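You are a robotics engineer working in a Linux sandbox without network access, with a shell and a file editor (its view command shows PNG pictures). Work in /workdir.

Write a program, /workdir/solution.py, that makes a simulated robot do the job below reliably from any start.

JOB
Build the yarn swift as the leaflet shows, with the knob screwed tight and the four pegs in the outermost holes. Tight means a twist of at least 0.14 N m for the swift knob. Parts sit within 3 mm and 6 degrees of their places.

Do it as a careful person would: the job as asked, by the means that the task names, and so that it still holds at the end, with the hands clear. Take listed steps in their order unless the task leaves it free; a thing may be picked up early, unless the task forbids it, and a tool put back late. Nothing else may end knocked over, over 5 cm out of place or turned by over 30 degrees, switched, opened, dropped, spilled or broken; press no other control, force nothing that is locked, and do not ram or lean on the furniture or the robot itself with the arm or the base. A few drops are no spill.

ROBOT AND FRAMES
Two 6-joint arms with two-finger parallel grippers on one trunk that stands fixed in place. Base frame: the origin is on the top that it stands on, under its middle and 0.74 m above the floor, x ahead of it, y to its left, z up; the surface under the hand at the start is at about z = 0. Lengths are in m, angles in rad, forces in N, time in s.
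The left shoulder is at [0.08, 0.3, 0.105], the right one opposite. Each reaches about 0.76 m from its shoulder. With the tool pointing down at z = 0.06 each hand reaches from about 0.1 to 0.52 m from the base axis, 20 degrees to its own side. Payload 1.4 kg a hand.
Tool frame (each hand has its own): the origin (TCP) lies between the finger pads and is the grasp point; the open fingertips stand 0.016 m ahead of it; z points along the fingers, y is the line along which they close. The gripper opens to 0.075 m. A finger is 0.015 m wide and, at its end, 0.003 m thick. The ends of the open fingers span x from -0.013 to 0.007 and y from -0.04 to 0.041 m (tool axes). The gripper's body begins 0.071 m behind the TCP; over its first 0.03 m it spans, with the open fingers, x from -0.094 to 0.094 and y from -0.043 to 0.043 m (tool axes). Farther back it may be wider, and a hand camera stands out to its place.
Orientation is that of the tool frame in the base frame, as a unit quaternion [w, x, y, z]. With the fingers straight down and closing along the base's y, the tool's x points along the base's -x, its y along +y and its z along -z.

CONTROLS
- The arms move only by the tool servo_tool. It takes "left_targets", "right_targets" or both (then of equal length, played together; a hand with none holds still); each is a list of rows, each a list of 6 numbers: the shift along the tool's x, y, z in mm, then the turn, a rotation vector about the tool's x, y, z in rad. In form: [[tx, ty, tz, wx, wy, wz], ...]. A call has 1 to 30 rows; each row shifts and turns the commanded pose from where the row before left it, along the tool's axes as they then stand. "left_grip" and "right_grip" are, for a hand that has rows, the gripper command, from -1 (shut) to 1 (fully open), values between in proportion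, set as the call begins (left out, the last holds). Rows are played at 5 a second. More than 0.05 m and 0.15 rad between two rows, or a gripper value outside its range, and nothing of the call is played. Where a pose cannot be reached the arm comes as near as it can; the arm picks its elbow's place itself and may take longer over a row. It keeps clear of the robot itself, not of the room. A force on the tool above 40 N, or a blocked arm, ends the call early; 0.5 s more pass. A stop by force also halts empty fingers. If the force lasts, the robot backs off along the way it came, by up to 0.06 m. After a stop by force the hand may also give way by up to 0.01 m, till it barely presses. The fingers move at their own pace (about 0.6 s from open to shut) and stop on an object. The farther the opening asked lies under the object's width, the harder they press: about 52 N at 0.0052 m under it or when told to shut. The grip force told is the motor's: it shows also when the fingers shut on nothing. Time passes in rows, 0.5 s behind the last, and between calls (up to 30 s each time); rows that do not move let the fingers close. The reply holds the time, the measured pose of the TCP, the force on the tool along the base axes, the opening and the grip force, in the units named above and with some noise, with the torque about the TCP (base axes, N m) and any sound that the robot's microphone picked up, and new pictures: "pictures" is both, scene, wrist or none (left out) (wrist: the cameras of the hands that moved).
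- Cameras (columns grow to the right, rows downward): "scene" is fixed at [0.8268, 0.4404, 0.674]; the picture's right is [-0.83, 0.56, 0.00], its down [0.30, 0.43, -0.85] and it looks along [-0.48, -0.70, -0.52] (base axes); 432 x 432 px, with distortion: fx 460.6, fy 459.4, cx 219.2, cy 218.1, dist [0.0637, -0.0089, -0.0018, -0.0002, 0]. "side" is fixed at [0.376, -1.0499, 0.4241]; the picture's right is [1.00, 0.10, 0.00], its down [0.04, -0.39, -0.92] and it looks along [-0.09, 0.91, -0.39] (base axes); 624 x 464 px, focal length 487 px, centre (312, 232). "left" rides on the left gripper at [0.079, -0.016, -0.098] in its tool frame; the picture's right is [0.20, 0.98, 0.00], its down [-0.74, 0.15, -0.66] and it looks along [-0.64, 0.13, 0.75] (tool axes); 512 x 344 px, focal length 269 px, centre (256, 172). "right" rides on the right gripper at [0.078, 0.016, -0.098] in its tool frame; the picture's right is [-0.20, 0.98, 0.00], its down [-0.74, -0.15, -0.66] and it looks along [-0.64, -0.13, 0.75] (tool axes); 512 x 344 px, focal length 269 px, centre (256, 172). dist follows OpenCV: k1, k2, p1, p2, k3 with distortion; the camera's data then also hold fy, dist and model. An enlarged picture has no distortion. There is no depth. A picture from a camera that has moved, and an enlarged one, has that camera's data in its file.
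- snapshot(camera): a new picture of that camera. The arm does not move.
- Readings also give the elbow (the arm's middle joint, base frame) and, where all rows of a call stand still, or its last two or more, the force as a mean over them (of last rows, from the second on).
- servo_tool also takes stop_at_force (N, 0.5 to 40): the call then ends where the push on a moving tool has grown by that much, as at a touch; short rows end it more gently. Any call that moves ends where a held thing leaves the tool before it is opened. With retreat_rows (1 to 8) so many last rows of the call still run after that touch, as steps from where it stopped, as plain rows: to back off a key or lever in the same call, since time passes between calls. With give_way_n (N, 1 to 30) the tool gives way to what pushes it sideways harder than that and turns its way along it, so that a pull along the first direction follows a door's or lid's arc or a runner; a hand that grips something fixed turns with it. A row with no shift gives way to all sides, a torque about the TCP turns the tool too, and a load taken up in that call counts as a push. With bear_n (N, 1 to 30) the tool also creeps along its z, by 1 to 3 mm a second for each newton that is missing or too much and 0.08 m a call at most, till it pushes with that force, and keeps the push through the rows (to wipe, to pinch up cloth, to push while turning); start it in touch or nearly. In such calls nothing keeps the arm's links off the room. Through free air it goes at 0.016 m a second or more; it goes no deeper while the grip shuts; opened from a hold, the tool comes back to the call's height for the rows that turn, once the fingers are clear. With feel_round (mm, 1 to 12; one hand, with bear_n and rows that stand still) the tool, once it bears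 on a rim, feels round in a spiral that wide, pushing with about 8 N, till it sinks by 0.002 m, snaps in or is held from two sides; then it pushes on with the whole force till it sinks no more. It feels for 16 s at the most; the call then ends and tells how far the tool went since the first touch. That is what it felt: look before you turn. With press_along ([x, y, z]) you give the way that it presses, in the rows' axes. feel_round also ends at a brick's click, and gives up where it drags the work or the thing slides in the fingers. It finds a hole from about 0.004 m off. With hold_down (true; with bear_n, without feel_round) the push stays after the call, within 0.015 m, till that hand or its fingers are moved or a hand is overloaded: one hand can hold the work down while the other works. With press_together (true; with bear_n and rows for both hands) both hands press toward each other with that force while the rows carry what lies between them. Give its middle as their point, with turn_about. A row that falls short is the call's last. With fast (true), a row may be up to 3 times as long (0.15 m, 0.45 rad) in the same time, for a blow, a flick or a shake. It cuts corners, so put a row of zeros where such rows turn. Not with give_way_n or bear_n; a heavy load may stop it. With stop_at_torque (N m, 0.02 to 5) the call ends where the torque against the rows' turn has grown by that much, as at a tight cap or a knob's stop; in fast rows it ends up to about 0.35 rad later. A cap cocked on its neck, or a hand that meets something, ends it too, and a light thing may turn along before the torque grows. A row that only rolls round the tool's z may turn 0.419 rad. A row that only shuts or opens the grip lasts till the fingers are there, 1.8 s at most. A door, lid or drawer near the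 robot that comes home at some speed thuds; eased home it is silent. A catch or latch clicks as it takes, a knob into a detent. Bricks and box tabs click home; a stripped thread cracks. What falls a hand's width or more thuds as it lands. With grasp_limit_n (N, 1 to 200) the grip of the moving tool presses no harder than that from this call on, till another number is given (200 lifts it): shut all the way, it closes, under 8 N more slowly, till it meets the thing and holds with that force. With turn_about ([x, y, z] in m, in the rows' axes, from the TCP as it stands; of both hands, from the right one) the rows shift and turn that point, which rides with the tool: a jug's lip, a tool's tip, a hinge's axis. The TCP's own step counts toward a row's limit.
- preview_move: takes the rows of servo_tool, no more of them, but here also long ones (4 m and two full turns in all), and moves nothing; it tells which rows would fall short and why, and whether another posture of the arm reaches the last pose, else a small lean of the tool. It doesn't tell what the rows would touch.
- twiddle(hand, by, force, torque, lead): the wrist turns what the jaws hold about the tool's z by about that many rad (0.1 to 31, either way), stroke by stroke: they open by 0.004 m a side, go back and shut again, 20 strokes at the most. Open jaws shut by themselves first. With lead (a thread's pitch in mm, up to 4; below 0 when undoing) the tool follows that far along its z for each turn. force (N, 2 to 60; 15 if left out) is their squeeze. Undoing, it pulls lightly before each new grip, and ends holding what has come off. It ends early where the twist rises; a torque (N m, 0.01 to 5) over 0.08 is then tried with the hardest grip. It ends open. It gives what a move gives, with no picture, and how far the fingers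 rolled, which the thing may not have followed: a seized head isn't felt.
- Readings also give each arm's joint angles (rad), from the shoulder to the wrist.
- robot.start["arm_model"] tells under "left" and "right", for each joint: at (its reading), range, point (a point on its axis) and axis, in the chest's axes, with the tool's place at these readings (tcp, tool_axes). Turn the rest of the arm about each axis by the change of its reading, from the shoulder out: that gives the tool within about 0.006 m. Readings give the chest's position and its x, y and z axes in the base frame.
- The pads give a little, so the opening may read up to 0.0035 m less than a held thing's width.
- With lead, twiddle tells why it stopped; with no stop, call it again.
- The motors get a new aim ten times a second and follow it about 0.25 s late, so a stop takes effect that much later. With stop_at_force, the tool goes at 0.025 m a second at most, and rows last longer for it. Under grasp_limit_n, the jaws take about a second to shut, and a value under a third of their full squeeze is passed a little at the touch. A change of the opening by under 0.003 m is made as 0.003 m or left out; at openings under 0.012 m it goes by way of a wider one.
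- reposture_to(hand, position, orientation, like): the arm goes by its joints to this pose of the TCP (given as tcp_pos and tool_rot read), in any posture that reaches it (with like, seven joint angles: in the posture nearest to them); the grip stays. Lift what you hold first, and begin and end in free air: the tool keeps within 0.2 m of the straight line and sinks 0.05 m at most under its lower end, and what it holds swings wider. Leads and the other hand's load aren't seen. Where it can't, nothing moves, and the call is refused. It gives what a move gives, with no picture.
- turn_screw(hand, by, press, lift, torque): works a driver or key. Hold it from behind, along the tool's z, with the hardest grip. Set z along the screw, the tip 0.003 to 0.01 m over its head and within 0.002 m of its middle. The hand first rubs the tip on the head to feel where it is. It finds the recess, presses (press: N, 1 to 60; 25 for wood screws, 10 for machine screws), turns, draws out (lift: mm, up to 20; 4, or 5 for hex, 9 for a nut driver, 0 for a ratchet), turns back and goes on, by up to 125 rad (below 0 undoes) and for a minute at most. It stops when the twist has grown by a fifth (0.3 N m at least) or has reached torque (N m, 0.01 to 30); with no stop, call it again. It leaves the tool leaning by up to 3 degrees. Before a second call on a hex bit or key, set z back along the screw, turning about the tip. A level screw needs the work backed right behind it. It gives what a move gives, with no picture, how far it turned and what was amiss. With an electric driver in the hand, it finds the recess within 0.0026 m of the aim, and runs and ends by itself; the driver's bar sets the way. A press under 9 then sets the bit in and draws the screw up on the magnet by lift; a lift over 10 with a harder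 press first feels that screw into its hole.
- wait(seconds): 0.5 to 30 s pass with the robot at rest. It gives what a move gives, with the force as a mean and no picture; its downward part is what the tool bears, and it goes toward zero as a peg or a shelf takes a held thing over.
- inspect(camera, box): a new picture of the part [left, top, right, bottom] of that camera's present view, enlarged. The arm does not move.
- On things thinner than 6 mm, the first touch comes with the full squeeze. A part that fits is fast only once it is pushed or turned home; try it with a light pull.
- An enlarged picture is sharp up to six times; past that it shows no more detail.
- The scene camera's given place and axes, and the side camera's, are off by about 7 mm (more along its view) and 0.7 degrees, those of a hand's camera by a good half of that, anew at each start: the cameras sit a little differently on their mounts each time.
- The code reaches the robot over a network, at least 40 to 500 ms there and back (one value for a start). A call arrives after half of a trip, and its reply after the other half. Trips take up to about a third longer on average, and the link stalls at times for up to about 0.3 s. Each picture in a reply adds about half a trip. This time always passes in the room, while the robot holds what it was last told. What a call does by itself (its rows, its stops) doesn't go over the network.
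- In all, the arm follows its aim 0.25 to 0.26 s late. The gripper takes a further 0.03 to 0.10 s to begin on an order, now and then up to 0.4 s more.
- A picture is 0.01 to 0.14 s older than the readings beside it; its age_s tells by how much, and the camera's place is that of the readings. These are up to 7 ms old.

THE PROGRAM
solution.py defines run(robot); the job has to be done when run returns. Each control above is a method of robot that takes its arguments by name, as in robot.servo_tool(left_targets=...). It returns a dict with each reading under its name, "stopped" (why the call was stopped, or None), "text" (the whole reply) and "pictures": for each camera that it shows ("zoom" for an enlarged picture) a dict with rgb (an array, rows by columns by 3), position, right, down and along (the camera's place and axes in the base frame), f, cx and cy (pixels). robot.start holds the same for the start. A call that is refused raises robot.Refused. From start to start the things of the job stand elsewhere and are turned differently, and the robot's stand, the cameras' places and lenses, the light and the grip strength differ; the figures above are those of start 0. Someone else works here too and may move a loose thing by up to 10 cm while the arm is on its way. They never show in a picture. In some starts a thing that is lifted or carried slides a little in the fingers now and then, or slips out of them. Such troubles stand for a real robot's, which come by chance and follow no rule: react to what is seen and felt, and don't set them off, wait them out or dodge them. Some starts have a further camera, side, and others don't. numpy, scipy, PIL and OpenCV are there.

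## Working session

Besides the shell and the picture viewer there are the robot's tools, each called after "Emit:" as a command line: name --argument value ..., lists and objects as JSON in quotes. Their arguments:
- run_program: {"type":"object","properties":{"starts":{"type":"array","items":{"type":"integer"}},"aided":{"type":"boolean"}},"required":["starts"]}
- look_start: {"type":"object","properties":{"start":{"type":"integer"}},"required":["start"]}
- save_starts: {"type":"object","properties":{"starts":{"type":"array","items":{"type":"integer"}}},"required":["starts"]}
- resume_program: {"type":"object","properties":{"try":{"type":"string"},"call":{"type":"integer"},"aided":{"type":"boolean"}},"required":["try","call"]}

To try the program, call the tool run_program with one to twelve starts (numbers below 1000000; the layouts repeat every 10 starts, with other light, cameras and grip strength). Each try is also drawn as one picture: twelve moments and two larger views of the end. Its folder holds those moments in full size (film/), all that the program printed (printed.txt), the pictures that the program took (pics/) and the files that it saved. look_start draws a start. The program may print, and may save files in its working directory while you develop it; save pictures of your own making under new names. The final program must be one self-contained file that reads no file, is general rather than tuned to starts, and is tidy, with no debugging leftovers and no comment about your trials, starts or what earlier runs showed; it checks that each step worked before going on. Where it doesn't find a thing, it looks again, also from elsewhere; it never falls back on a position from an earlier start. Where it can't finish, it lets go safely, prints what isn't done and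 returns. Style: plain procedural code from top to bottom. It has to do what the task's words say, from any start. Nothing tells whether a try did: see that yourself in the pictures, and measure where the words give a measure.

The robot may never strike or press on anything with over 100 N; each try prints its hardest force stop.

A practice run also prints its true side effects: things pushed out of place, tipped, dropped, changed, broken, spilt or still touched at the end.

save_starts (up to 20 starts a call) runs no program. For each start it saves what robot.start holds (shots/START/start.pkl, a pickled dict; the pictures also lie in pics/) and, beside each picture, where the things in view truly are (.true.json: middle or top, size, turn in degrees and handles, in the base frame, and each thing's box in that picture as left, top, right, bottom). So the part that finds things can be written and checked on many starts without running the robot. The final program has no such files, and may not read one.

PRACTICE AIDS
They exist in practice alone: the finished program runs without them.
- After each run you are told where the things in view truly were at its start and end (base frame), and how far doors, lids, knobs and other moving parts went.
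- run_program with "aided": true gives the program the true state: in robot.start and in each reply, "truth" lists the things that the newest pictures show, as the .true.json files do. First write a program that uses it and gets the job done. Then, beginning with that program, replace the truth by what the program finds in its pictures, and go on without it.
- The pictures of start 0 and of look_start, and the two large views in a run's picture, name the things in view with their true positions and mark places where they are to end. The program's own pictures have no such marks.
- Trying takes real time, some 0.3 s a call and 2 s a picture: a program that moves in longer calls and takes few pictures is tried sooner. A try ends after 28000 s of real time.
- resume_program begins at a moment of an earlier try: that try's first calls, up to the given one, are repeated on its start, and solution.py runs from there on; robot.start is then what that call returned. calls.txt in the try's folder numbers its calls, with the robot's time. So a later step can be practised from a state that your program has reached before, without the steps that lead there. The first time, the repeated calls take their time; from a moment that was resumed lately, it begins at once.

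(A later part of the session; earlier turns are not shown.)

View /tmp/o.png

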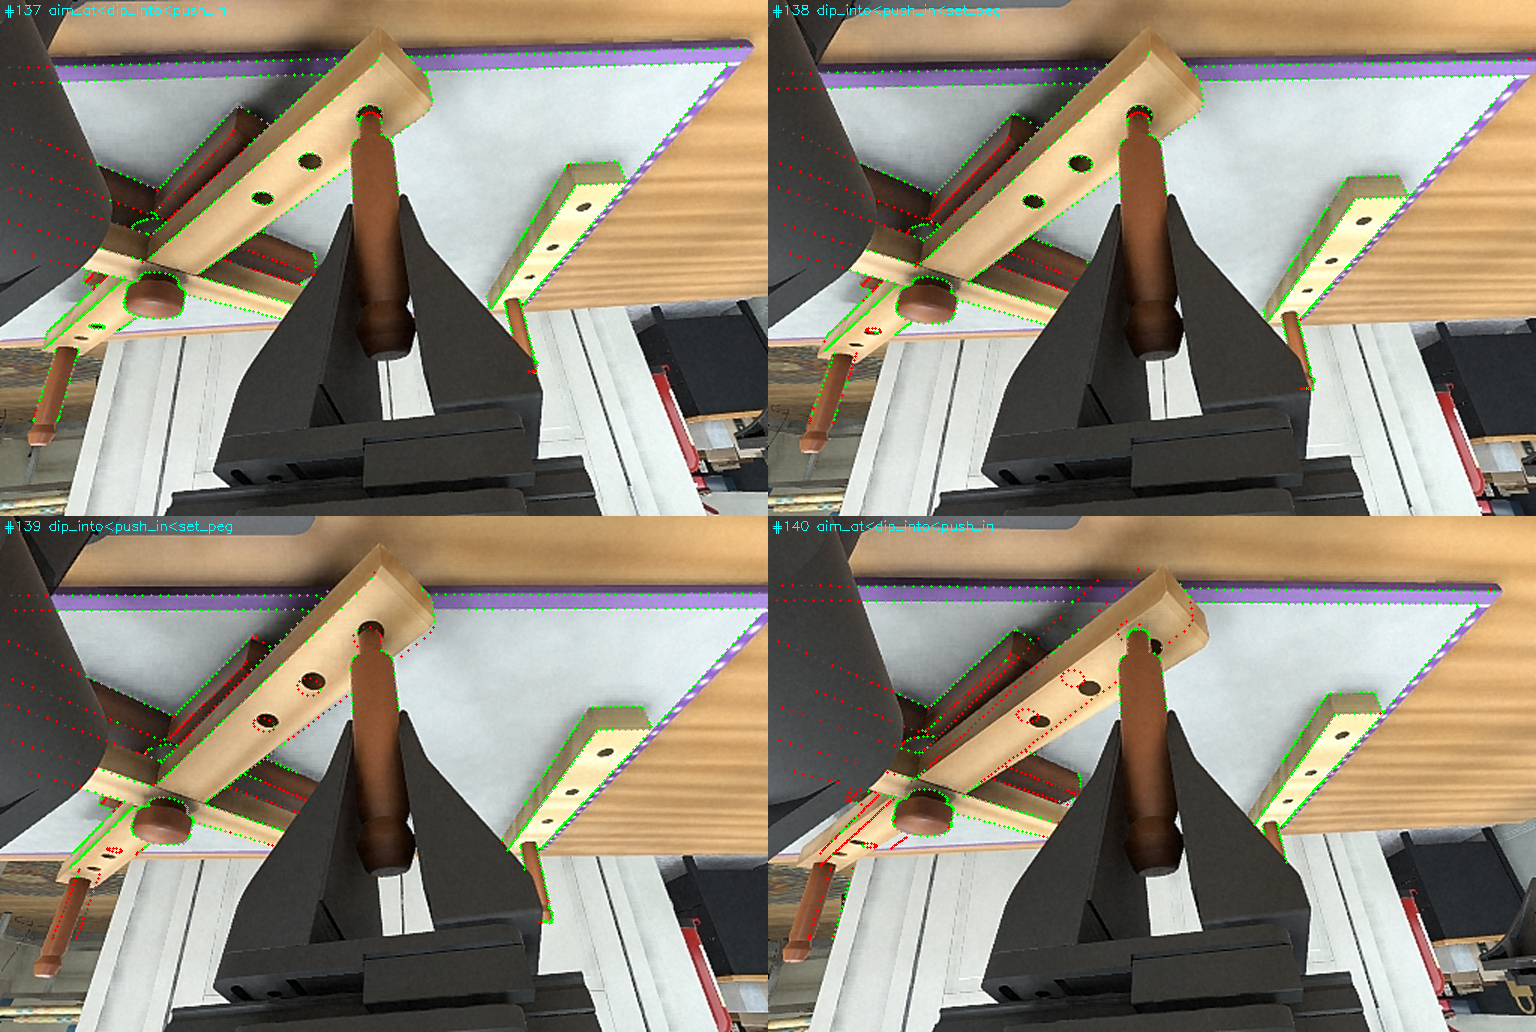

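```bash
cd /workdir && wc -l src/*.py && cat src/a_base.py src/e_arm.py
```

```text
   92 src/a_base.py
   98 src/b_shapes.py
  150 src/c_edges.py
  154 src/d_scene.py
  203 src/e_arm.py
  224 src/f_find.py
  130 src/g_plan.py
  204 src/h_handle.py
  353 src/z_run.py
 1608 total
"""Builds the yarn swift with one arm, guided by that hand's camera.

A model of the kit is fitted to the edges in every picture. That tells where the hand truly is, where the
parts lie and how a held part sits in the fingers; the moves are then corrected for the joints' play.
"""
from copy import copy
from itertools import product
from types import SimpleNamespace

import cv2
import numpy as np
from scipy.linalg import eigh
from scipy.optimize import least_squares
from scipy.spatial.transform import Rotation

UP = np.array([0.0, 0.0, 1.0])
MM = 0.001
DEG = np.pi / 180


class Setback(Exception):
    """Something that ends the present try at a step."""


# ---------------------------------------------------------------- poses

def turn(vector):
    return cv2.Rodrigues(np.array(vector, float))[0]


def turn_vector(rotation):
    return Rotation.from_matrix(rotation).as_rotvec()


def pose(rotation, position):
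    frame = np.eye(4)
    frame[:3, :3], frame[:3, 3] = rotation, position
    return frame


def flat(x, y, z, yaw=0.0):
    return pose(turn(UP * yaw), [x, y, z])


def raised(frame, height):
    return pose(frame[:3, :3], frame[:3, 3] + UP * height)


def inverse(frame):
    return pose(frame[:3, :3].T, -frame[:3, :3].T @ frame[:3, 3])


def place(frame, points):
    return np.asarray(points, float) @ frame[:3, :3].T + frame[:3, 3]


def nudge(frame, step):
    """The frame shifted and turned by six numbers along its own axes."""
    return frame @ pose(turn(step[3:]), step[:3])


def step_between(first, second):
    """The six numbers that nudge the first frame onto the second."""
    gap = inverse(first) @ second
    return np.r_[gap[:3, 3], turn_vector(gap[:3, :3])]


def distance(first, second):
    return np.linalg.norm(first[:3, 3] - second[:3, 3])


def six(*values):
    """Three lengths in mm and three angles in degrees, as metres and radians."""
    return np.array(values) * np.repeat([MM, DEG], 3)


def yaw_of(frame):
    return np.arctan2(frame[1, 0], frame[0, 0])


def tilt_of(frame):
    return np.arccos(np.clip(frame[2, 2], -1, 1))


def wrap(angle, period=2 * np.pi):
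    return (angle + period / 2) % period - period / 2


def unit(vectors):
    return vectors / np.maximum(np.linalg.norm(vectors, axis=-1, keepdims=True), 1e-12)


# ---------------------------------------------------------------- the arm
# The true joint angles are the readings plus the gears' backlash and a bias, which each picture renews. They
# trail the command by the friction's play and by a sag, which each free move renews.

JOINTS = [0, 1, 3, 4, 5, 6]
SHOULDER = 1
PLAY = np.array([0.009, 0.011, 0.012, 0.010, 0.0105, 0.011])
BACKLASH = np.array([0.0025, 0.0005, 0.0005, 0.002, 0.0013, 0.0012])
SCATTER = 0.002
DOWN = np.diag([-1.0, 1.0, -1.0])
STILL = [0.0] * 6
OPEN = 75 * MM


def arm_of(start, hand):
    model = start['arm_model'][hand]
    chest = pose(np.eye(3), start['chest position'])
    points = place(chest, model['point'])[JOINTS]
    return SimpleNamespace(axes=unit(np.array(model['axis']))[JOINTS], points=points, base=points[0] * [1, 1, 0],
                           at=np.array(model['at'])[JOINTS], limits=np.array(model['range'])[JOINTS],
                           tool=chest @ pose(turn(turn_vector(np.array(model['tool_axes']).T)), model['tcp']))


def forward(arm, joints):
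    """The tool's pose, and how each joint shifts and turns it."""
    frame, axes, points = np.eye(4), [], []
    for axis, point, angle in zip(arm.axes, arm.points, joints - arm.at):
        axes.append(frame[:3, :3] @ axis)
        points.append(place(frame, point))
        rotation = turn(axis * angle)
        frame = frame @ pose(rotation, point - rotation @ point)
    frame = frame @ arm.tool
    return frame, np.c_[np.cross(axes, frame[:3, 3] - np.array(points)), axes].T


def tool_at(arm, joints):
    return forward(arm, joints)[0]


def bearing(arm, position):
    return np.arctan2(position[1] - arm.base[1], position[0] - arm.base[0])


def joints_for(arm, frame, joints=None):
    """The joint angles for a tool pose, whatever their limits; not numbers where there are none."""
    if joints is None:
        azimuth = bearing(arm, frame[:3, 3])
        joints = np.array([azimuth, 0.2, 1.8, 1.1, 1.57, wrap(azimuth - yaw_of(frame) - np.pi)])
    for _ in range(20):
        reached, slopes = forward(arm, joints)
        error = np.r_[frame[:3, 3] - reached[:3, 3], turn_vector(frame[:3, :3] @ reached[:3, :3].T)]
        if np.abs(error).max() < 1e-6:
            return joints
        step = np.linalg.lstsq(slopes, error, rcond=1e-6)[0]
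        joints = joints + step * min(1, 0.5 / np.abs(step).max())
    return np.full(6, np.nan)


def joint_room(job, joints):
    """How far the nearest joint is from its limit."""
    room = np.minimum(joints - job.bias - job.arm.limits[:, 0], job.arm.limits[:, 1] - joints + job.bias).min()
    return room if np.isfinite(room) else -1.0


def read_pose(reply, hand):
    w, x, y, z = reply[hand + '_tool_rot']
    return pose(Rotation.from_quat([x, y, z, w]).as_matrix(), reply[hand + '_tcp_pos'])


def camera_pose(picture):
    axes = np.array([picture['right'], picture['down'], picture['along']]).T
    return pose(turn(turn_vector(axes)), picture['position'])


def note(job, reply):
    """Takes a reply's readings into the scene."""
    job.reply = reply
    read = joints_for(job.arm, read_pose(reply, job.hand), np.array(reply[job.hand + '_joint angles'])[JOINTS])
    job.joints = np.clip(job.joints, read - BACKLASH, read + BACKLASH)
    job.width = reply[job.hand + '_width']
    job.scene['hand'].pose = job.scene['hand'].expected = tool_at(job.arm, job.joints + job.bias)
    job.scene['finger -'].pose, job.scene['finger +'].pose = flat(0, -job.width / 2, 0), flat(0, job.width / 2, 0)


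def servo(job, rows, opening=None, **options):
    if opening is not None:
        options[job.hand + '_grip'] = float(np.clip(2 * opening / OPEN - 1, -1, 1))
    note(job, job.robot.servo_tool(**{job.hand + '_targets': rows}, **options))
    if job.reply['stopped']:
        job.command = job.joints + job.sag


def anchor(job):
    """Commands the present pose outright, as the sum of all rows and stops drifts from where it is reckoned to be."""
    frame = tool_at(job.arm, job.joints)
    x, y, z, w = Rotation.from_matrix(frame[:3, :3]).as_quat()
    try:
        reply = job.robot.reposture_to(hand=job.hand, position=frame[:3, 3].tolist(), orientation=[w, x, y, z],
                                       like=list(job.reply[job.hand + '_joint angles']))
    except job.robot.Refused:
        return
    job.command, job.sag = job.joints, np.zeros(6)
    note(job, reply)


def play(job, commands, **options):
    """Sends joint commands as rows, split where they are too long."""
    way = [job.command]
    for joints in commands:
        step = step_between(tool_at(job.arm, way[-1]), tool_at(job.arm, joints))
        way += list(np.linspace(way[-1], joints, int(max(np.linalg.norm(step[:3]) / 0.04, np.linalg.norm(step[3:]) / 0.14)) + 2)[1:])
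    for first in range(0, len(way) - 1, 30):
        frames = [tool_at(job.arm, joints) for joints in way[first:first + 31]]
        job.command = way[first:first + 31][-1]
        servo(job, [(step_between(a, b) / np.repeat([MM, 1], 3)).tolist() for a, b in zip(frames, frames[1:])], **options)
        if job.reply['stopped']:
            raise Setback('the move was stopped: ' + str(job.reply['stopped']))


def follow(job, path, free=True, **options):
    """Goes through true joint angles, leading each joint by its play in the way that it has to go."""
    before, slack = job.joints + job.bias, job.command - job.joints - job.sag
    commands, travelled = [], np.zeros(6)
    for joints in path:
        step = joints - before
        slack = np.where(step == 0, slack, np.clip(slack + 15 * step, -job.play, job.play))
        travelled = np.where(travelled * step >= 0, travelled + step, step)
        commands.append(np.clip(joints - job.bias + job.sag + slack, *(job.arm.limits + [0.01, -0.01]).T))
        before = joints
    play(job, commands + commands[-1:] * 4 * free, **options)
    if free:
        slack, way = job.command - job.joints - job.sag, np.sign(travelled) * (np.abs(travelled) > 0.003)
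        surprise = slack - np.where(way, way * job.play, np.clip(slack, -1.2 * job.play, 1.2 * job.play))
        job.sag = job.sag + 0.25 * surprise
        job.play = np.clip(job.play + 0.1 * way * surprise * (np.abs(travelled) < 0.15), 0.5 * PLAY, 2 * PLAY)


def line(job, joints, goal, pace):
    """The joint angles along a straight way to the goal, in steps of the given length."""
    start = tool_at(job.arm, joints)
    step = step_between(start, goal)
    count = int(max(np.linalg.norm(step[:3]) / pace, np.linalg.norm(step[3:]) / 0.08)) + 1
    path = [joints]
    for share in np.arange(1, count + 1) / count:
        path.append(joints_for(job.arm, nudge(start, step * share), path[-1]))
        if joint_room(job, path[-1]) < min(0, joint_room(job, joints)):
            return path[1:-1]
    return path[1:]


def sweep(job, first, last):
    """The joint angles between two postures, setting off and arriving gently."""
    slopes = [forward(job.arm, first + share * (last - first))[1] @ (last - first) for share in (0, 0.5, 1)]
    count = int(max(max(np.linalg.norm(slope[:3]) / 0.018, np.linalg.norm(slope[3:]) / 0.06) for slope in slopes)) + 2
    return [first + (last - first) * (1 - np.cos(np.pi * i / count)) / 2 for i in range(1, count + 1)]


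def go_straight(job, goal, pace=8 * MM, **options):
    path = line(job, job.joints + job.bias, goal, pace)
    if not path:
        raise Setback('a pose is out of reach')
    follow(job, path, **options)


def slopes_at(job, point):
    """How each joint shifts a point of the tool and turns the tool."""
    frame, slopes = forward(job.arm, job.joints + job.bias)
    return np.vstack([slopes[:3] + np.cross(slopes[3:].T, frame[:3, :3] @ point).T, slopes[3:]])


def adjust(job, error, slopes):
    """Makes up for an error, given in tolerances, with no more joints than pay: each one lands with some scatter."""
    options = []
    for used in product((0, 1), repeat=6):
        step = used * np.linalg.lstsq(slopes * used, error, rcond=1e-6)[0]
        cost = np.sum((error - slopes @ step) ** 2) + np.sum((slopes * used * SCATTER) ** 2) + 0.05 * sum(used)
        options.append((cost + 100 * step @ step, step))
    step = min(options[1:], key=lambda option: option[0])[1]
    rise = min(step[SHOULDER], 0) * np.eye(6)[SHOULDER]
    follow(job, [job.joints + job.bias + part for part in (rise, (rise + step) / 2, step)])


def dip(job, depth, point=(0, 0, 0)):
    """Lowers a point of the tool by the shoulder alone, as that keeps the aim."""
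    step = np.eye(6)[SHOULDER] * -depth / slopes_at(job, point)[2, SHOULDER]
    follow(job, [job.joints + job.bias + step * share for share in (0.25, 0.5, 0.75, 1)], free=False)


def swivel(job, start, centre, angle, drop=0.0):
    """The joint angles that turn a tool pose about the upright through a point, as far as the wrist goes."""
    path = [job.joints + job.bias]
    for share in np.arange(1, 30) / 29:
        joints = joints_for(job.arm, flat(*centre[:2], -drop * share, angle * share) @ flat(*-centre[:2], 0) @ start, path[-1])
        if joint_room(job, joints) < min(0.1, joint_room(job, path[-1])):
            break
        path.append(joints)
    return path


def set_fingers(job, opening, **options):
    servo(job, [STILL] * 3, opening, **options)
```

```bash
cd /workdir && cat src/g_plan.py src/h_handle.py
```

```text
# ---------------------------------------------------------------- planning grips and ways

BODY = np.array([(x, y, -71) for x in np.linspace(-96, 96, 17) for y in range(-88, 89, 11) if min(abs(x), abs(y)) <= 48]) * MM


def hand_points(opening):
    fingers = [place(flat(0, side * opening / 2, 0), SHAPES[name]['point'][::2]) for side, name in ((-1, 'finger -'), (1, 'finger +'))]
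    return np.vstack(fingers + [BODY])


def distances(job, points, skip=()):
    """How far each point is from the arm's column and base plate and from the things in the room, up to 40 mm."""
    column = np.maximum(np.linalg.norm(points[:, :2] - job.arm.base[:2], axis=1) - 0.06, points[:, 2] - 0.13)
    plate = np.linalg.norm(np.maximum(np.abs(points - job.arm.base) - [0.036, 0.092, 0.06], 0), axis=1)
    found = np.minimum(column, plate).clip(max=40 * MM)
    if 'board' not in skip:
        found = np.minimum(found, points[:, 2] - MAT_TOP)
    for name, item in job.scene.items():
        if name in skip or name == 'board' or 'hand' in chain(job.scene, name):
            continue
        local, form = place(inverse(where(job.scene, name)), points), SHAPES[item.kind]
        near = np.flatnonzero((np.abs(local - UP * form['size'][2] / 2) < form['size'] / 2 + 40 * MM).all(1))
        for body in form['solids']:
            found[near] = np.minimum(found[near], (local[near] @ body['normals'].T - body['offsets']).max(1))
    return found


def clearance(job, frames, points, skip=()):
    return distances(job, np.vstack([place(frame, points) for frame in frames]), skip).min()


def room_from_upper_arm(arm, joints, points):
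    swing, lift = [turn(axis * angle) for axis, angle in zip(arm.axes[:2], joints - arm.at)]
    offsets = place(tool_at(arm, joints), points) - arm.points[0] - swing @ (arm.points[1] - arm.points[0])
    along = swing @ lift @ unit(arm.points[2] - arm.points[1])
    return np.linalg.norm(offsets - np.outer(np.maximum(offsets @ along, 0), along), axis=1).min(initial=1) - 0.045


def best_turn(job, kind, frame, grip, rise, opening, skip, roll=0.0):
    """Of the poses that are the same for such a part, the one where the hand has most room and reach.

    Returns its merit, the wrist's roll there, and the pose."""
    options = []
    for yaw in np.arange(-180, 180, 15 if kind in ROUND else 180) * DEG:
        tool = frame @ flat(0, 0, 0, yaw) @ grip
        low = joints_for(job.arm, tool)
        if joint_room(job, low) < 0.03:
            continue
        reach = min(joint_room(job, low), joint_room(job, joints_for(job.arm, raised(tool, rise), low)))
        room = clearance(job, [tool, raised(tool, rise)], hand_points(opening), skip)
        merit = min(reach / 0.15, room / (10 * MM), 1)
        options.append((merit - (0.05 if kind in ROUND else 0.3) * abs(low[5] - roll), merit, low[5], yaw))
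    _, merit, roll, yaw = max(options, default=(0, -9, 0, 0))
    return merit, roll, frame @ flat(0, 0, 0, yaw)


def rise_from(job, joints, height):
    """The way straight up to that height of the tool; where the wrist is at its limit, the tool leans as it rises."""
    path, rise = [joints], height - tool_at(job.arm, joints)[2, 3]
    count = int(np.ceil(rise / (10 * MM)))
    for _ in range(count):
        slopes, step = forward(job.arm, path[-1])[1], UP * rise / count
        upright = path[-1] + np.linalg.solve(slopes, np.r_[step, 0, 0, 0])
        leaning = path[-1] + np.r_[np.linalg.solve(slopes[:3, :3], step), 0, 0, 0]
        path.append(upright if joint_room(job, upright) > min(0.05, joint_room(job, leaning)) - 1e-3 else leaning)
    return path


def plan_way(job, goal):
    """The lowest way up, across and down to a pose on which the hand and its load keep clear of everything."""
    first, last = job.joints + job.bias, joints_for(job.arm, goal)
    load = place(job.scene[job.held].pose, SHAPES[job.scene[job.held].kind]['point'][::2]) if job.held else np.zeros((0, 3))
    points = np.vstack([hand_points(job.width), load])
    if joint_room(job, last) < 0:
        raise Setback('a pose is out of reach')
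    best = (-1, None)
    for height in np.arange(min(job.scene['hand'].pose[2, 3], goal[2, 3]), 0.21, 15 * MM):
        up, down = rise_from(job, first, height), rise_from(job, last, height)
        middle = tool_at(job.arm, (up[-1] + down[-1]) / 2)
        ways = [sweep(job, up[-1], down[-1])]
        for radius in (0.26, 0.19, 0.32):
            over = job.arm.base + unit((middle[:3, 3] - job.arm.base) * [1, 1, 0]) * radius + UP * height
            via = joints_for(job.arm, pose(middle[:3, :3], over), up[-1])
            if joint_room(job, via) > 0.03:
                ways.append(sweep(job, up[-1], via) + sweep(job, via, down[-1]))
        for way in ways:
            room = clearance(job, [tool_at(job.arm, joints) for joints in [up[-1]] + way], points)
            room = min(room, *[room_from_upper_arm(job.arm, joints, load) for joints in way])
            if room > best[0]:
                best = (room, up[1:] + way + down[-2::-1])
            if room > 13 * MM:
                return best[1]
    if best[0] < 3 * MM:
        raise Setback('there is no clear way')
    return best[1]


def cross_points(half_length, half_width, height):
    side = np.array([(x, y, height) for x in np.linspace(-half_length, half_length, 31) for y in (-half_width, half_width)])
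    return np.vstack([side, side[:, [1, 0, 2]]])


def plan_site(job):
    """The foot's nearest pose at which the whole swift has room on the mat and all its holes can be reached."""
    foot, board = job.scene['foot'].pose, inverse(job.scene['board'].pose)
    shifts = np.array(list(product(np.arange(-0.12, 0.121, 0.015), np.arange(-0.12, 0.121, 0.015), np.arange(-90, 90, 5) * DEG)))
    sites = np.array([foot @ flat(x, y, 0, yaw) for x, y, yaw in shifts])

    def spread(points):
        return np.einsum('nij,pj->npi', sites[:, :3, :3], points) + sites[:, None, :3, 3]

    def room(points, skip):
        return distances(job, spread(points).reshape(-1, 3), ['foot', 'board'] + skip).reshape(len(sites), -1).min(1)

    margin = (SHAPES['board']['size'][:2] / 2 - np.abs(place(board, spread(cross_points(0.11, 0.018, 0)))[..., :2])).min((1, 2))
    radii = np.linalg.norm((spread(cross_points(0.18, 0, 0)[[0, 61, 62, 123]]) - job.arm.base)[..., :2], axis=2)
    reach = np.minimum(radii.min(1) - 0.115, 0.38 - radii.max(1))
    keep = (margin > 0) & (reach > 0)
    if not keep.any():
        raise Setback('there is no room for the swift')
    sites, shifts, margin, reach = sites[keep], shifts[keep], margin[keep], reach[keep]
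    feet = np.minimum(room(cross_points(0.11, 0.018, 0.01), ['cross foot']), room(cross_points(0.11, 0.018, 0.01)[:62], []))
    arms = room(cross_points(0.2, 0.015, 0.01), ['cross foot', 'spacer', 'lower arm'])
    merit = np.min([margin / 0.01, reach / 0.02, feet / 0.02, arms / 0.015], 0).clip(max=1)
    best = np.argmax(merit - 2 * np.linalg.norm(shifts[:, :2], axis=1) - 0.1 * np.abs(shifts[:, 2]) - 0.1 * shifts.round(6).any(1))
    if merit[best] < 0.2:
        raise Setback('there is no room for the swift')
    return sites[best]


# ---------------------------------------------------------------- looking, taking and placing

HOVER = 2.3 * MM
ENTERED = 1.8 * MM


def view_now(job):
    hand = {name: copy(job.scene[name]) for name in ('hand', 'finger -', 'finger +')}
    return SimpleNamespace(picture=job.reply['pictures'][job.hand], joints=job.joints, hand=hand)


def settle_scene(scene):
    for item in scene.values():
        if item.on is None:
            item.expected = item.pose


def holds_load(job):
    return job.width > SHAPES[job.scene[job.held].kind]['size'][1] - 7 * MM


def look(job, *names, closely=False):
    """Takes a picture and fits the scene to it; the named things have to be where the scene has them."""
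    servo(job, [STILL], pictures='wrist')
    job.scene = follow_picture(job.scene, job.reply['pictures'][job.hand], job.held)
    job.bias = joints_for(job.arm, job.scene['hand'].pose, job.joints + job.bias) - job.joints
    settle_scene(job.scene)
    if job.held and not holds_load(job):
        raise Setback(f'the {job.held} is not in the fingers')
    for name in filter(None, names):
        item = job.scene[name]
        doubtful = closely and item.seen > 15 and item.support < 0.25 and (name, job.held) not in job.doubted
        if doubtful:
            job.doubted.add((name, job.held))
        if doubtful or item.met < 0.35 * item.shown - 20:
            raise Setback(f'the {name} is not where it was')


def travel(job, goal, **options):
    """Goes to a far pose, where the bias of the present posture no longer holds."""
    job.bias = job.usual_bias
    note(job, job.reply)
    follow(job, plan_way(job, goal), **options)


def error_to(job, goal, point):
    """How a point of the tool has to shift, and the tool to turn, to be as at the goal."""
    frame = job.scene['hand'].pose
    return np.r_[place(goal, point) - place(frame, point), turn_vector(goal[:3, :3] @ frame[:3, :3].T)]


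def creep(job, goal, tolerance):
    """Goes to a near pose and corrects by the readings till it is within the tolerances."""
    go_straight(job, goal)
    for _ in range(4):
        error = error_to(job, goal, np.zeros(3)) / tolerance
        if np.abs(error).max() < 1:
            return
        adjust(job, error, slopes_at(job, np.zeros(3)) / tolerance[:, None])


def grips(kind):
    """Tool poses on a part that leave its joint free; a leaning tool reaches farther."""
    along, height, leans = {'foot': (0.032, 0.020, (0, 10)), 'cross foot': (0.032, 0.020, (0, 10)),
                            'lower arm': (0.032, 0.019, (0, 10)), 'upper arm': (0.030, 0.019, (0, 10)),
                            'spacer': (0, 0.0185, (0,)), 'knob': (0, 0.0225, (0,)), 'peg': (0, 0.055, (20, 10))}[kind]
    return [pose(turn([0, -lean * DEG, 0]) @ DOWN, [along, 0, height]) for lean in leans]


def reach_round(job, name, grip, depth):
    """Brings the open fingers round a part, into which they reach by that depth."""
    set_fingers(job, SHAPES[job.scene[name].kind]['size'][1] + 20 * MM, grasp_limit_n=200)
    anchor(job)
    travel(job, raised(where(job.scene, name) @ grip, depth + 18 * MM))
    look(job, name, closely=True)
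    creep(job, raised(where(job.scene, name) @ grip, depth + 3 * MM), six(2, 2, 3, 1, 1, 1))
    look(job, name, closely=True)
    creep(job, where(job.scene, name) @ grip, six(1, 1, 1.3, 0.7, 0.7, 0.7))


def pick(job, name, goal):
    """Takes a part, in a grip that also suits its goal, and lifts it a little."""
    kind = job.scene[name].kind
    width, options = SHAPES[kind]['size'][1], []
    for grip in grips(kind):
        placing, roll, _ = best_turn(job, kind, goal, grip, 30 * MM, width + 12 * MM, ['board', name])
        taking, _, frame = best_turn(job, kind, where(job.scene, name), grip, 30 * MM, width + 20 * MM, ['board', name], roll)
        options.append((min(taking, placing, 0.7), frame, grip))
    merit, frame, grip = max(options, key=lambda option: option[0])
    if merit < -0.1:
        raise Setback(f'the {name} cannot be reached')
    job.origin, job.scene[name] = job.scene[name], lying(kind, frame)
    reach_round(job, name, grip, {'peg': 53, 'spacer': 9}.get(kind, 16) * MM)
    set_fingers(job, 0)
    look(job, name)
    job.held, job.scene[name] = name, thing(kind, inverse(job.scene['hand'].pose) @ where(job.scene, name), GRIPPED, 'hand')
    go_straight(job, raised(job.scene['hand'].pose, (28 if kind == 'peg' else 22) * MM))
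    look(job, name)


def miss_of(job, base, seat):
    """How far the held part is from a seat on its base, along the seat's axes."""
    return step_between(where(job.scene, base) @ seat, where(job.scene, job.held))


def hand_over(job, base, seat, height):
    return raised(where(job.scene, base) @ seat, height) @ inverse(job.scene[job.held].pose)


def carry_to(job, base, seat, height, roll=None):
    """Brings the held part above its seat; returns the seat, turned as suits the hand."""
    item = job.scene[job.held]
    merit, _, frame = best_turn(job, item.kind, where(job.scene, base) @ seat, inverse(item.pose), height,
                                job.width + 12 * MM, ['board'], roll or job.joints[5])
    if merit < -0.5:
        raise Setback(f'the place for the {job.held} cannot be reached')
    seat = inverse(where(job.scene, base)) @ frame
    travel(job, hand_over(job, base, seat, height))
    look(job, base, job.held, closely=True)
    return seat


def aside(seat, width, tries):
    """A seat shifted sideways, each time in another direction."""
    return seat @ flat(width * np.cos(2.4 * tries), width * np.sin(2.4 * tries), 0)


def aim_at(job, base, seat, mouth, entry):
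    """Brings the held part to hover over the mouth of a fit, which is so high above the seat and so high on the part."""
    room = 1.7 if job.scene[job.held].kind == 'peg' else 1
    for step in range(16):
        point = place(job.scene[job.held].pose, UP * entry)
        slopes, weights = slopes_at(job, point), np.eye(6)
        weights[:2, 2] = -slopes[:2, SHOULDER] / slopes[2, SHOULDER]
        weights /= six(0.55 * room, 0.55 * room, 2, 1.3 * room, 1.3 * room, 1.2 * room)[:, None]
        miss = weights @ error_to(job, hand_over(job, base, seat, mouth), point) + [0, 0, HOVER * weights[2, 2], 0, 0, 0]
        if max(np.linalg.norm(miss[:2]), *np.abs(miss[2:])) < max(1, step / 7):
            return
        adjust(job, miss, weights @ slopes)
        look(job, base, job.held)
    raise Setback(f'the {job.held} cannot be aimed')


def dip_into(job, base, seat, mouth, entry):
    """Dips the held part at the mouth of a fit; returns how deep it has gone and how far to the side it is."""
    def reached():
        error = error_to(job, hand_over(job, base, seat, mouth), place(job.scene[job.held].pose, UP * entry))
        return error[2], np.linalg.norm(error[:2])

    aim_at(job, base, seat, mouth, entry)
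    for _ in range(2):
        dip(job, 3.5 * MM - min(reached()[0], 0), place(job.scene[job.held].pose, UP * entry))
        look(job, base, job.held)
        depth, off = reached()
        if depth > ENTERED or off > 2 * MM:
            break
    return depth, off


def push_in(job, base, seat, mouth, entry):
    """Brings the held part into the mouth of a fit. Where well aimed dips fail, the aim spirals outward."""
    go_straight(job, hand_over(job, base, seat, mouth + HOVER + MM))
    look(job, base, job.held)
    tries = 0
    for _ in range(20):
        depth, off = dip_into(job, base, aside(seat, 0.5 * MM * np.sqrt(max(tries - 1, 0)), tries), mouth, entry)
        if depth > ENTERED and off < 3.5 * MM:
            return
        tries += off < 1.2 * MM
    raise Setback(f'the {job.held} does not go in')


def lower(job, base, seat, enough):
    """Lowers the held part along its fit by steps too short to twist it in the fingers; eases it where it sticks.

    From the height that is enough, it slides home by its own weight."""
    stuck, tries = False, 0
    for _ in range(40):
        miss = miss_of(job, base, seat)
        if miss[2] < 2 * MM or stuck and miss[2] < enough:
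            return
        straight = np.linalg.norm(miss[:2]) < 1.8 * MM and np.abs(miss[3:]).max() < 1.3 * DEG
        drop = -1.5 * MM if stuck else min(7.5 * MM, miss[2] + 0.5 * MM) if straight else 1 * MM
        go_straight(job, hand_over(job, base, aside(seat, 1.2 * MM * (tries > 1), tries), miss[2] - drop), 2 * MM, free=False)
        look(job, base, job.held)
        sunk = miss[2] - miss_of(job, base, seat)[2]
        stuck = not stuck and sunk < 0.4 * drop and (straight or miss[2] < enough)
        tries = 0 if sunk > 3 * MM else tries + stuck
    raise Setback(f'the {job.held} does not go down')


def open_and_rise(job):
    set_fingers(job, job.width + 14 * MM)
    follow(job, rise_from(job, job.joints + job.bias, job.scene['hand'].pose[2, 3] + 25 * MM))


def let_go(job, base, seat, doubt):
    name, job.held = job.held, None
    job.scene[name] = thing(job.scene[name].kind, seat, doubt, base)
    open_and_rise(job)
    look(job, name)
    if step_between(seat, job.scene[name].pose)[2] > 3 * MM:
        raise Setback(f'the {name} has not gone home')
```

```bash
cd /workdir && cat src/z_run.py
```

```text
# ---------------------------------------------------------------- the job

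# What goes onto the bolt, in order: on what it rests, its seat there, the height of its half-lap, and its play.
STACK = {'cross foot': ('foot', flat(0, 0, 0, np.pi / 2), 20 * MM, six(0.4, 0.4, 1, 0.3, 0.3, 1)),
         'spacer': ('foot', flat(0, 0, 20 * MM), 0, six(0.4, 0.4, 1, 0.3, 0.3, 0)),
         'lower arm': ('foot', flat(0, 0, 32 * MM), 0, six(0.4, 0.4, 1, 0.3, 0.3, 4)),
         'upper arm': ('lower arm', flat(0, 0, 0, np.pi / 2), 18 * MM, six(0.4, 0.4, 1, 0.3, 0.3, 1))}
ARMS = ('lower arm', 'upper arm')
KNOB_SEAT = flat(0, 0, 50 * MM)
KNOB_GRIP = pose(DOWN, [0, 0, 24 * MM])
ON_THREAD = six(0.3, 0.3, 1, 0.3, 0.3, 0)
HANGING = six(3, 3, 3, 2, 2, 2)
PEGS = ('peg 1', 'peg 2', 'peg 3', 'peg 4')
OUTER_HOLES = [(arm, flat(x * MM, 0, 2 * MM)) for arm in ARMS for x in (-180, 180)]
RACK_HOLES = [('rack', flat(x * MM, 0, 2 * MM)) for x in (-82.5, -27.5, 27.5, 82.5)]
IN_HOLE = six(0.4, 0.4, 3, 1, 1, 0)
STROKE = 3.3
HAND = ('hand', 'camera', 'finger -', 'finger +')


def find_board(robot):
    """The board's rough pose, or None, and the last readings. If need be, the hands rise and turn to look from elsewhere."""
    reply, pictures = robot.start, list(robot.start['pictures'].values())
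    board = board_in(pictures)
    for roll in (0.06, -0.12, 0.06):
        if board is None:
            rows = [[0, 0, -1, 0, 0, roll]] * 12
            reply = robot.servo_tool(left_targets=rows, right_targets=rows, pictures='both')
            pictures += reply['pictures'].values()
            board = board_in(pictures)
    return board, reply


def begin(robot, board, reply):
    hand = 'right' if board[1, 3] < 0 else 'left'
    mount = inverse(read_pose(reply, hand)) @ camera_pose(reply['pictures'][hand])
    scene = {'hand': thing(None, np.eye(4), READ), 'camera': thing(None, mount, FIXED, 'hand'),
             'finger -': thing('finger -', np.eye(4), FIXED, 'hand'), 'finger +': thing('finger +', np.eye(4), FIXED, 'hand'),
             'board': thing('board', board, FIXED)}
    joints = np.array(reply[hand + '_joint angles'])[JOINTS]
    job = SimpleNamespace(robot=robot, hand=hand, arm=arm_of(robot.start, hand), joints=joints, command=joints, play=PLAY,
                          bias=np.zeros(6), usual_bias=np.zeros(6), sag=np.zeros(6), scene=scene, held=None, origin=None,
                          tight=False, doubted=set(), surveys=0)
    note(job, reply)
    job.command = job.joints
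    return job


def fitted(job, name):
    """Whether the part has been built into the swift."""
    return name in job.scene and 'foot' in chain(job.scene, name)[1:]


def above(job, azimuth, radius):
    """A pose from which the camera overlooks the board, with the fingers higher than the pegs."""
    return pose(np.eye(3), job.arm.base) @ flat(0, 0, 0.168, azimuth) @ pose(turn([0, -5 * DEG, 0]) @ DOWN, [radius, 0, 0])


def look_around(job):
    """Pictures of the whole board from above, by which the camera's mount, the board and the bias are set."""
    ends = sorted(bearing(job.arm, end) for end in place(job.scene['board'].pose, [[-0.28, 0, 0], [0.28, 0, 0]]))
    azimuths = np.linspace(*ends, 4) + 0.2 * np.sin(2.4 * job.surveys)
    job.surveys += 1
    follow(job, rise_from(job, job.joints + job.bias, 0.16))
    set_fingers(job, OPEN)
    anchor(job)
    views = []
    for azimuth, radius in [(a, 0.28) for a in azimuths] + [(a, 0.15) for a in azimuths[::-1]]:
        travel(job, above(job, azimuth, radius))
        servo(job, [STILL], pictures='wrist')
        views.append(view_now(job))
    job.scene['camera'].pose = fit_mount(job.scene, [view.picture for view in views])
    board, job.usual_bias = fit_board(job, views)
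    shift = board @ inverse(job.scene['board'].pose)
    for item in job.scene.values():
        if item.on is None:
            item.pose = item.expected = shift @ item.pose
    for view in views:
        view.hand['hand'] = thing(None, tool_at(job.arm, view.joints + job.usual_bias), READ)
    return views


def find_pegs(scene, views, holes):
    """Puts the pegs into the scene. One that sticks in a hole without being home counts as loose."""
    names = list(PEGS)
    for height in (0, 8 * MM):
        for base, seat in holes:
            taken = [name for name in PEGS if name in scene and distance(where(scene, name), where(scene, base) @ seat) < 20 * MM]
            if names and not taken and find_seated(scene, views, names[0], thing('peg', raised(seat, height), IN_HOLE, base)):
                name = names.pop(0)
                if step_between(seat, scene[name].pose)[2] > 3 * MM:
                    scene[name] = lying('peg', where(scene, name), IN_HOLE)


def survey(job):
    """Looks the board over and finds anew what is built, every loose part and every peg."""
    views = look_around(job)
    scene = {name: job.scene[name] for name in (*HAND, 'board')}
    if fitted(job, 'cross foot'):
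        find_swift(scene, views, {name: job.scene[name] for name in ('foot', *STACK, 'knob') if name == 'foot' or fitted(job, name)})
    if fitted(job, 'upper arm') and 'knob' not in scene:
        find_seated(scene, views, 'knob', thing('knob', raised(KNOB_SEAT, 8 * MM), ON_THREAD, 'foot'))
    for name in ('lower arm', 'upper arm', 'foot', 'cross foot', 'rack', 'knob', 'spacer'):
        if name not in scene:
            find_part(scene, views, name, name)
    for name, (base, seat, _, doubt) in STACK.items():
        if name not in scene and base in scene:
            find_seated(scene, views, name, thing(name, seat, doubt, base))
    find_pegs(scene, views, OUTER_HOLES * fitted(job, 'upper arm') + RACK_HOLES * ('rack' in scene))
    for view in views + views:
        scene = fit(seen_from(scene, view), view.picture, (10, 5, 3))
        settle_scene(scene)
    job.scene = scene
    job.bias = joints_for(job.arm, scene['hand'].pose, job.joints + job.usual_bias) - job.joints


def on_mat(frame):
    return flat(*frame[:2, 3], MAT_TOP, yaw_of(frame))


def set_down(job, site):
    """Puts the held part on the mat."""
    seat = carry_to(job, None, site, 15 * MM)
    creep(job, hand_over(job, None, seat, 4 * MM), six(2, 2, 2, 1, 1, 1))
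    go_straight(job, hand_over(job, None, seat, -0.5 * MM), 3 * MM, free=False)
    look(job, job.held)
    let_go(job, None, on_mat(where(job.scene, job.held)), LYING)


def set_foot(job):
    site = plan_site(job)
    if np.abs(step_between(site, job.scene['foot'].pose)).max() > 1e-6:
        pick(job, 'foot', site)
        set_down(job, site)


def thread_on(job, name, base, seat, lap, doubt):
    """Puts a part over the bolt and down to its seat, through a half-lap of that height if it has one."""
    pick(job, name, where(job.scene, base) @ seat)
    top = BOLT_TOP + MAT_TOP - (where(job.scene, base) @ seat)[2, 3]
    seat = carry_to(job, base, seat, top + 12 * MM)
    entry = lap / 2 + 0.2 * MM if lap else 0
    push_in(job, base, seat, top - entry, entry)
    job.origin = None
    lower(job, base, seat, 3.5 * MM)
    let_go(job, base, seat, doubt)


def comes_along(job):
    """Whether the swift rises with the knob in a light pull; it is then set down again."""
    standing = job.scene['foot']
    job.scene['foot'] = thing('foot', inverse(job.scene['hand'].pose) @ standing.pose, HANGING, 'hand')
    try:
        dip(job, -10 * MM)
        look(job)
    finally:
        hanging, job.scene = job.scene, {**job.scene, 'foot': standing}
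    picture = job.reply['pictures'][job.hand]
    best = max(hanging, follow_picture(job.scene, picture, None), key=lambda scene: judge(scene, picture))
    foot = where(best, 'foot')
    job.scene['foot'] = lying('foot', on_mat(foot))
    if where(best, 'knob')[2, 3] - foot[2, 3] > BOLT_TOP + 1.5 * MM:
        return False
    dip(job, max(foot[2, 3] - MAT_TOP, 0) + MM)
    look(job)
    return True


def start_knob(job):
    """Sets the knob on the bolt and turns it till the thread has caught."""
    pick(job, 'knob', where(job.scene, 'foot') @ KNOB_SEAT)
    origin = job.origin
    for tries in range(8):
        seat = carry_to(job, 'foot', KNOB_SEAT, 24 * MM, -1.5)
        go_straight(job, hand_over(job, 'foot', seat, 11 * MM + HOVER + MM))
        look(job, 'foot', 'knob')
        dip_into(job, 'foot', aside(seat, 0.5 * MM * np.sqrt(tries), tries), 11 * MM, 0)
        start, job.origin = raised(job.scene['hand'].pose, -2 * MM), None
        follow(job, swivel(job, start, where(job.scene, 'foot')[:3, 3], -STROKE, 0.7 * MM), free=False)
        look(job, 'foot')
        if comes_along(job):
            job.scene['knob'], job.held = thing('knob', raised(KNOB_SEAT, 8 * MM), ON_THREAD, 'foot'), None
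            return
        job.origin = origin
    raise Setback('the knob does not catch')


def round_knob(job):
    """The grip on the knob with the hand turned as it is."""
    return flat(*where(job.scene, 'knob')[:3, 3], yaw_of(job.scene['hand'].pose) - np.pi) @ KNOB_GRIP


def regrip_knob(job, force):
    """Opens the fingers, turns the hand back and grips the knob anew."""
    play(job, [job.joints + job.sag])
    set_fingers(job, 44 * MM)
    start = round_knob(job)
    follow(job, swivel(job, start, start[:3, 3], STROKE * (1.4 + job.joints[5]) / 3))
    tolerance = six(1, 1, 1.5, 1, 1, 10)
    for _ in range(5):
        look(job, 'foot', 'knob')
        error = error_to(job, round_knob(job), UP * 10 * MM) / tolerance
        if np.abs(error).max() < 1:
            break
        adjust(job, error, slopes_at(job, UP * 10 * MM) / tolerance[:, None])
    set_fingers(job, 0, grasp_limit_n=force)


def screw_knob(job):
    """Runs the knob down till it resists and then tightens it, bearing on it so that the swift does not turn along."""
    friction = [0.1]
    for _ in range(24):
        regrip_knob(job, 15)
        knob, start = job.scene['knob'], raised(job.scene['hand'].pose, -8 * MM)
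        try:
            follow(job, swivel(job, start, where(job.scene, 'knob')[:3, 3], -STROKE, 0.7 * MM), free=False, stop_at_torque=0.15)
        except Setback:
            if knob.pose[2, 3] < KNOB_SEAT[2, 3] + 3 * MM:
                break
        else:
            friction.append(job.reply[job.hand + '_torque'][2])
            knob.pose = knob.expected = raised(knob.pose, -0.7 * MM)
    else:
        raise Setback('the knob does not run down')
    regrip_knob(job, 200)
    way = swivel(job, raised(job.scene['hand'].pose, -10 * MM), where(job.scene, 'knob')[:3, 3], -0.87)
    offset = job.command - way[0]
    for joints in way[1:]:
        play(job, [joints + offset] * 2)
        job.tight = job.reply[job.hand + '_torque'][2] > np.median(friction) + 0.28
        if job.tight:
            break
    play(job, [job.joints + job.sag] * 2)
    open_and_rise(job)
    look(job, 'foot', 'knob')
    if not job.tight:
        raise Setback('the knob is not tight')


def arms_askew(job):
    """The angle of the arms to the feet."""
    return np.mean([wrap(yaw_of(inverse(job.scene['foot'].pose) @ where(job.scene, name)) - turned, np.pi)
                    for name, turned in zip(ARMS, (0, np.pi / 2))])


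def align_arms(job):
    """Turns the arms back over the feet."""
    options = []
    for name in ARMS:
        grip = pose(DOWN, [0.06, 0, 0.02])
        merit, _, frame = best_turn(job, name, where(job.scene, name), grip, 30 * MM, 50 * MM, ['board', name])
        options.append((merit, name, inverse(where(job.scene, name)) @ frame @ grip))
    _, name, grip = max(options, key=lambda option: option[0])
    reach_round(job, name, grip, 14 * MM)
    set_fingers(job, 0, grasp_limit_n=15)
    arm, angle = job.scene['lower arm'], arms_askew(job)
    follow(job, swivel(job, job.scene['hand'].pose, where(job.scene, 'foot')[:3, 3], -angle))
    arm.pose = arm.expected = arm.pose @ flat(0, 0, 0, -angle)
    open_and_rise(job)
    look(job, 'foot')


def set_peg(job, base, seat):
    """Sticks the held peg into a hole."""
    seat = carry_to(job, base, seat, 30 * MM)
    push_in(job, base, seat, 16 * MM, 0)
    lower(job, base, seat, 9 * MM)
    let_go(job, base, seat, IN_HOLE)


def free_holes(job):
    """The outermost holes that have no peg, those farthest from the rack first."""
    filled = [job.scene[name] for name in PEGS if fitted(job, name)]
    holes = [(arm, seat) for arm, seat in OUTER_HOLES if not any(peg.on == arm and peg.pose[0, 3] * seat[0, 3] > 0 for peg in filled)]
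    return sorted(holes, key=lambda hole: -distance(where(job.scene, hole[0]) @ hole[1], job.scene['rack'].pose))


def undone(job):
    """What is still to do."""
    steps = [f'the {name} is not on the swift' for name in (*STACK, 'knob', *PEGS) if not fitted(job, name)]
    if not job.tight:
        steps.append('the knob is not tight')
    if fitted(job, 'upper arm') and abs(arms_askew(job)) > 2.5 * DEG:
        steps.append('the arms are not over the feet')
    return steps


def build(job):
    """Does the leaflet's steps that are left."""
    for name in ('foot', *STACK, 'knob', 'rack'):
        if name not in job.scene:
            raise Setback(f'the {name} is not to be seen')
    if not fitted(job, 'cross foot'):
        set_foot(job)
    for name, fit_on_bolt in STACK.items():
        if not fitted(job, name):
            thread_on(job, name, *fit_on_bolt)
    if not fitted(job, 'knob'):
        start_knob(job)
    elif not job.tight:
        frame = best_turn(job, 'knob', where(job.scene, 'knob'), KNOB_GRIP, 30 * MM, 52 * MM, ['board', 'knob'])[2]
        reach_round(job, 'knob', inverse(where(job.scene, 'knob')) @ frame @ KNOB_GRIP, 15 * MM)
    if not job.tight:
        screw_knob(job)
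    if 'the arms are not over the feet' in undone(job):
        align_arms(job)
    for base, seat in free_holes(job):
        loose = [name for name in PEGS if name in job.scene and not fitted(job, name)]
        if not loose:
            raise Setback('a peg is not to be seen')
        hole = where(job.scene, base) @ seat
        pick(job, min(loose, key=lambda name: (distance(where(job.scene, name), hole) > 20 * MM,
                                               np.linalg.norm(where(job.scene, name)[:3, 3] - job.arm.base))), hole)
        set_peg(job, base, seat)


def put_back(job):
    if job.origin.kind == 'peg':
        set_peg(job, job.origin.on, job.origin.pose)
    else:
        set_down(job, job.origin.pose)


def free_hand(job):
    """Gets the fingers empty after a setback: what they still hold is put back, or left in its fit."""
    try:
        if job.held and job.origin and holds_load(job):
            put_back(job)
    except Setback as setback:
        print(setback)
    job.scene.pop(job.held, None)
    job.held = None
    set_fingers(job, min(job.width + 14 * MM, OPEN))


def run(robot):
    board, reply = find_board(robot)
    if board is None:
        print('not done: the board with the kit is not to be seen')
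        return
    job, states = begin(robot, board, reply), []
    while states.count(undone(job)) < 8:
        try:
            survey(job)
            if not undone(job):
                print('the swift is built')
                return
            build(job)
        except Setback as setback:
            print(setback)
            free_hand(job)
        states.append(undone(job))
    print('not done:', '; '.join(undone(job)))
```

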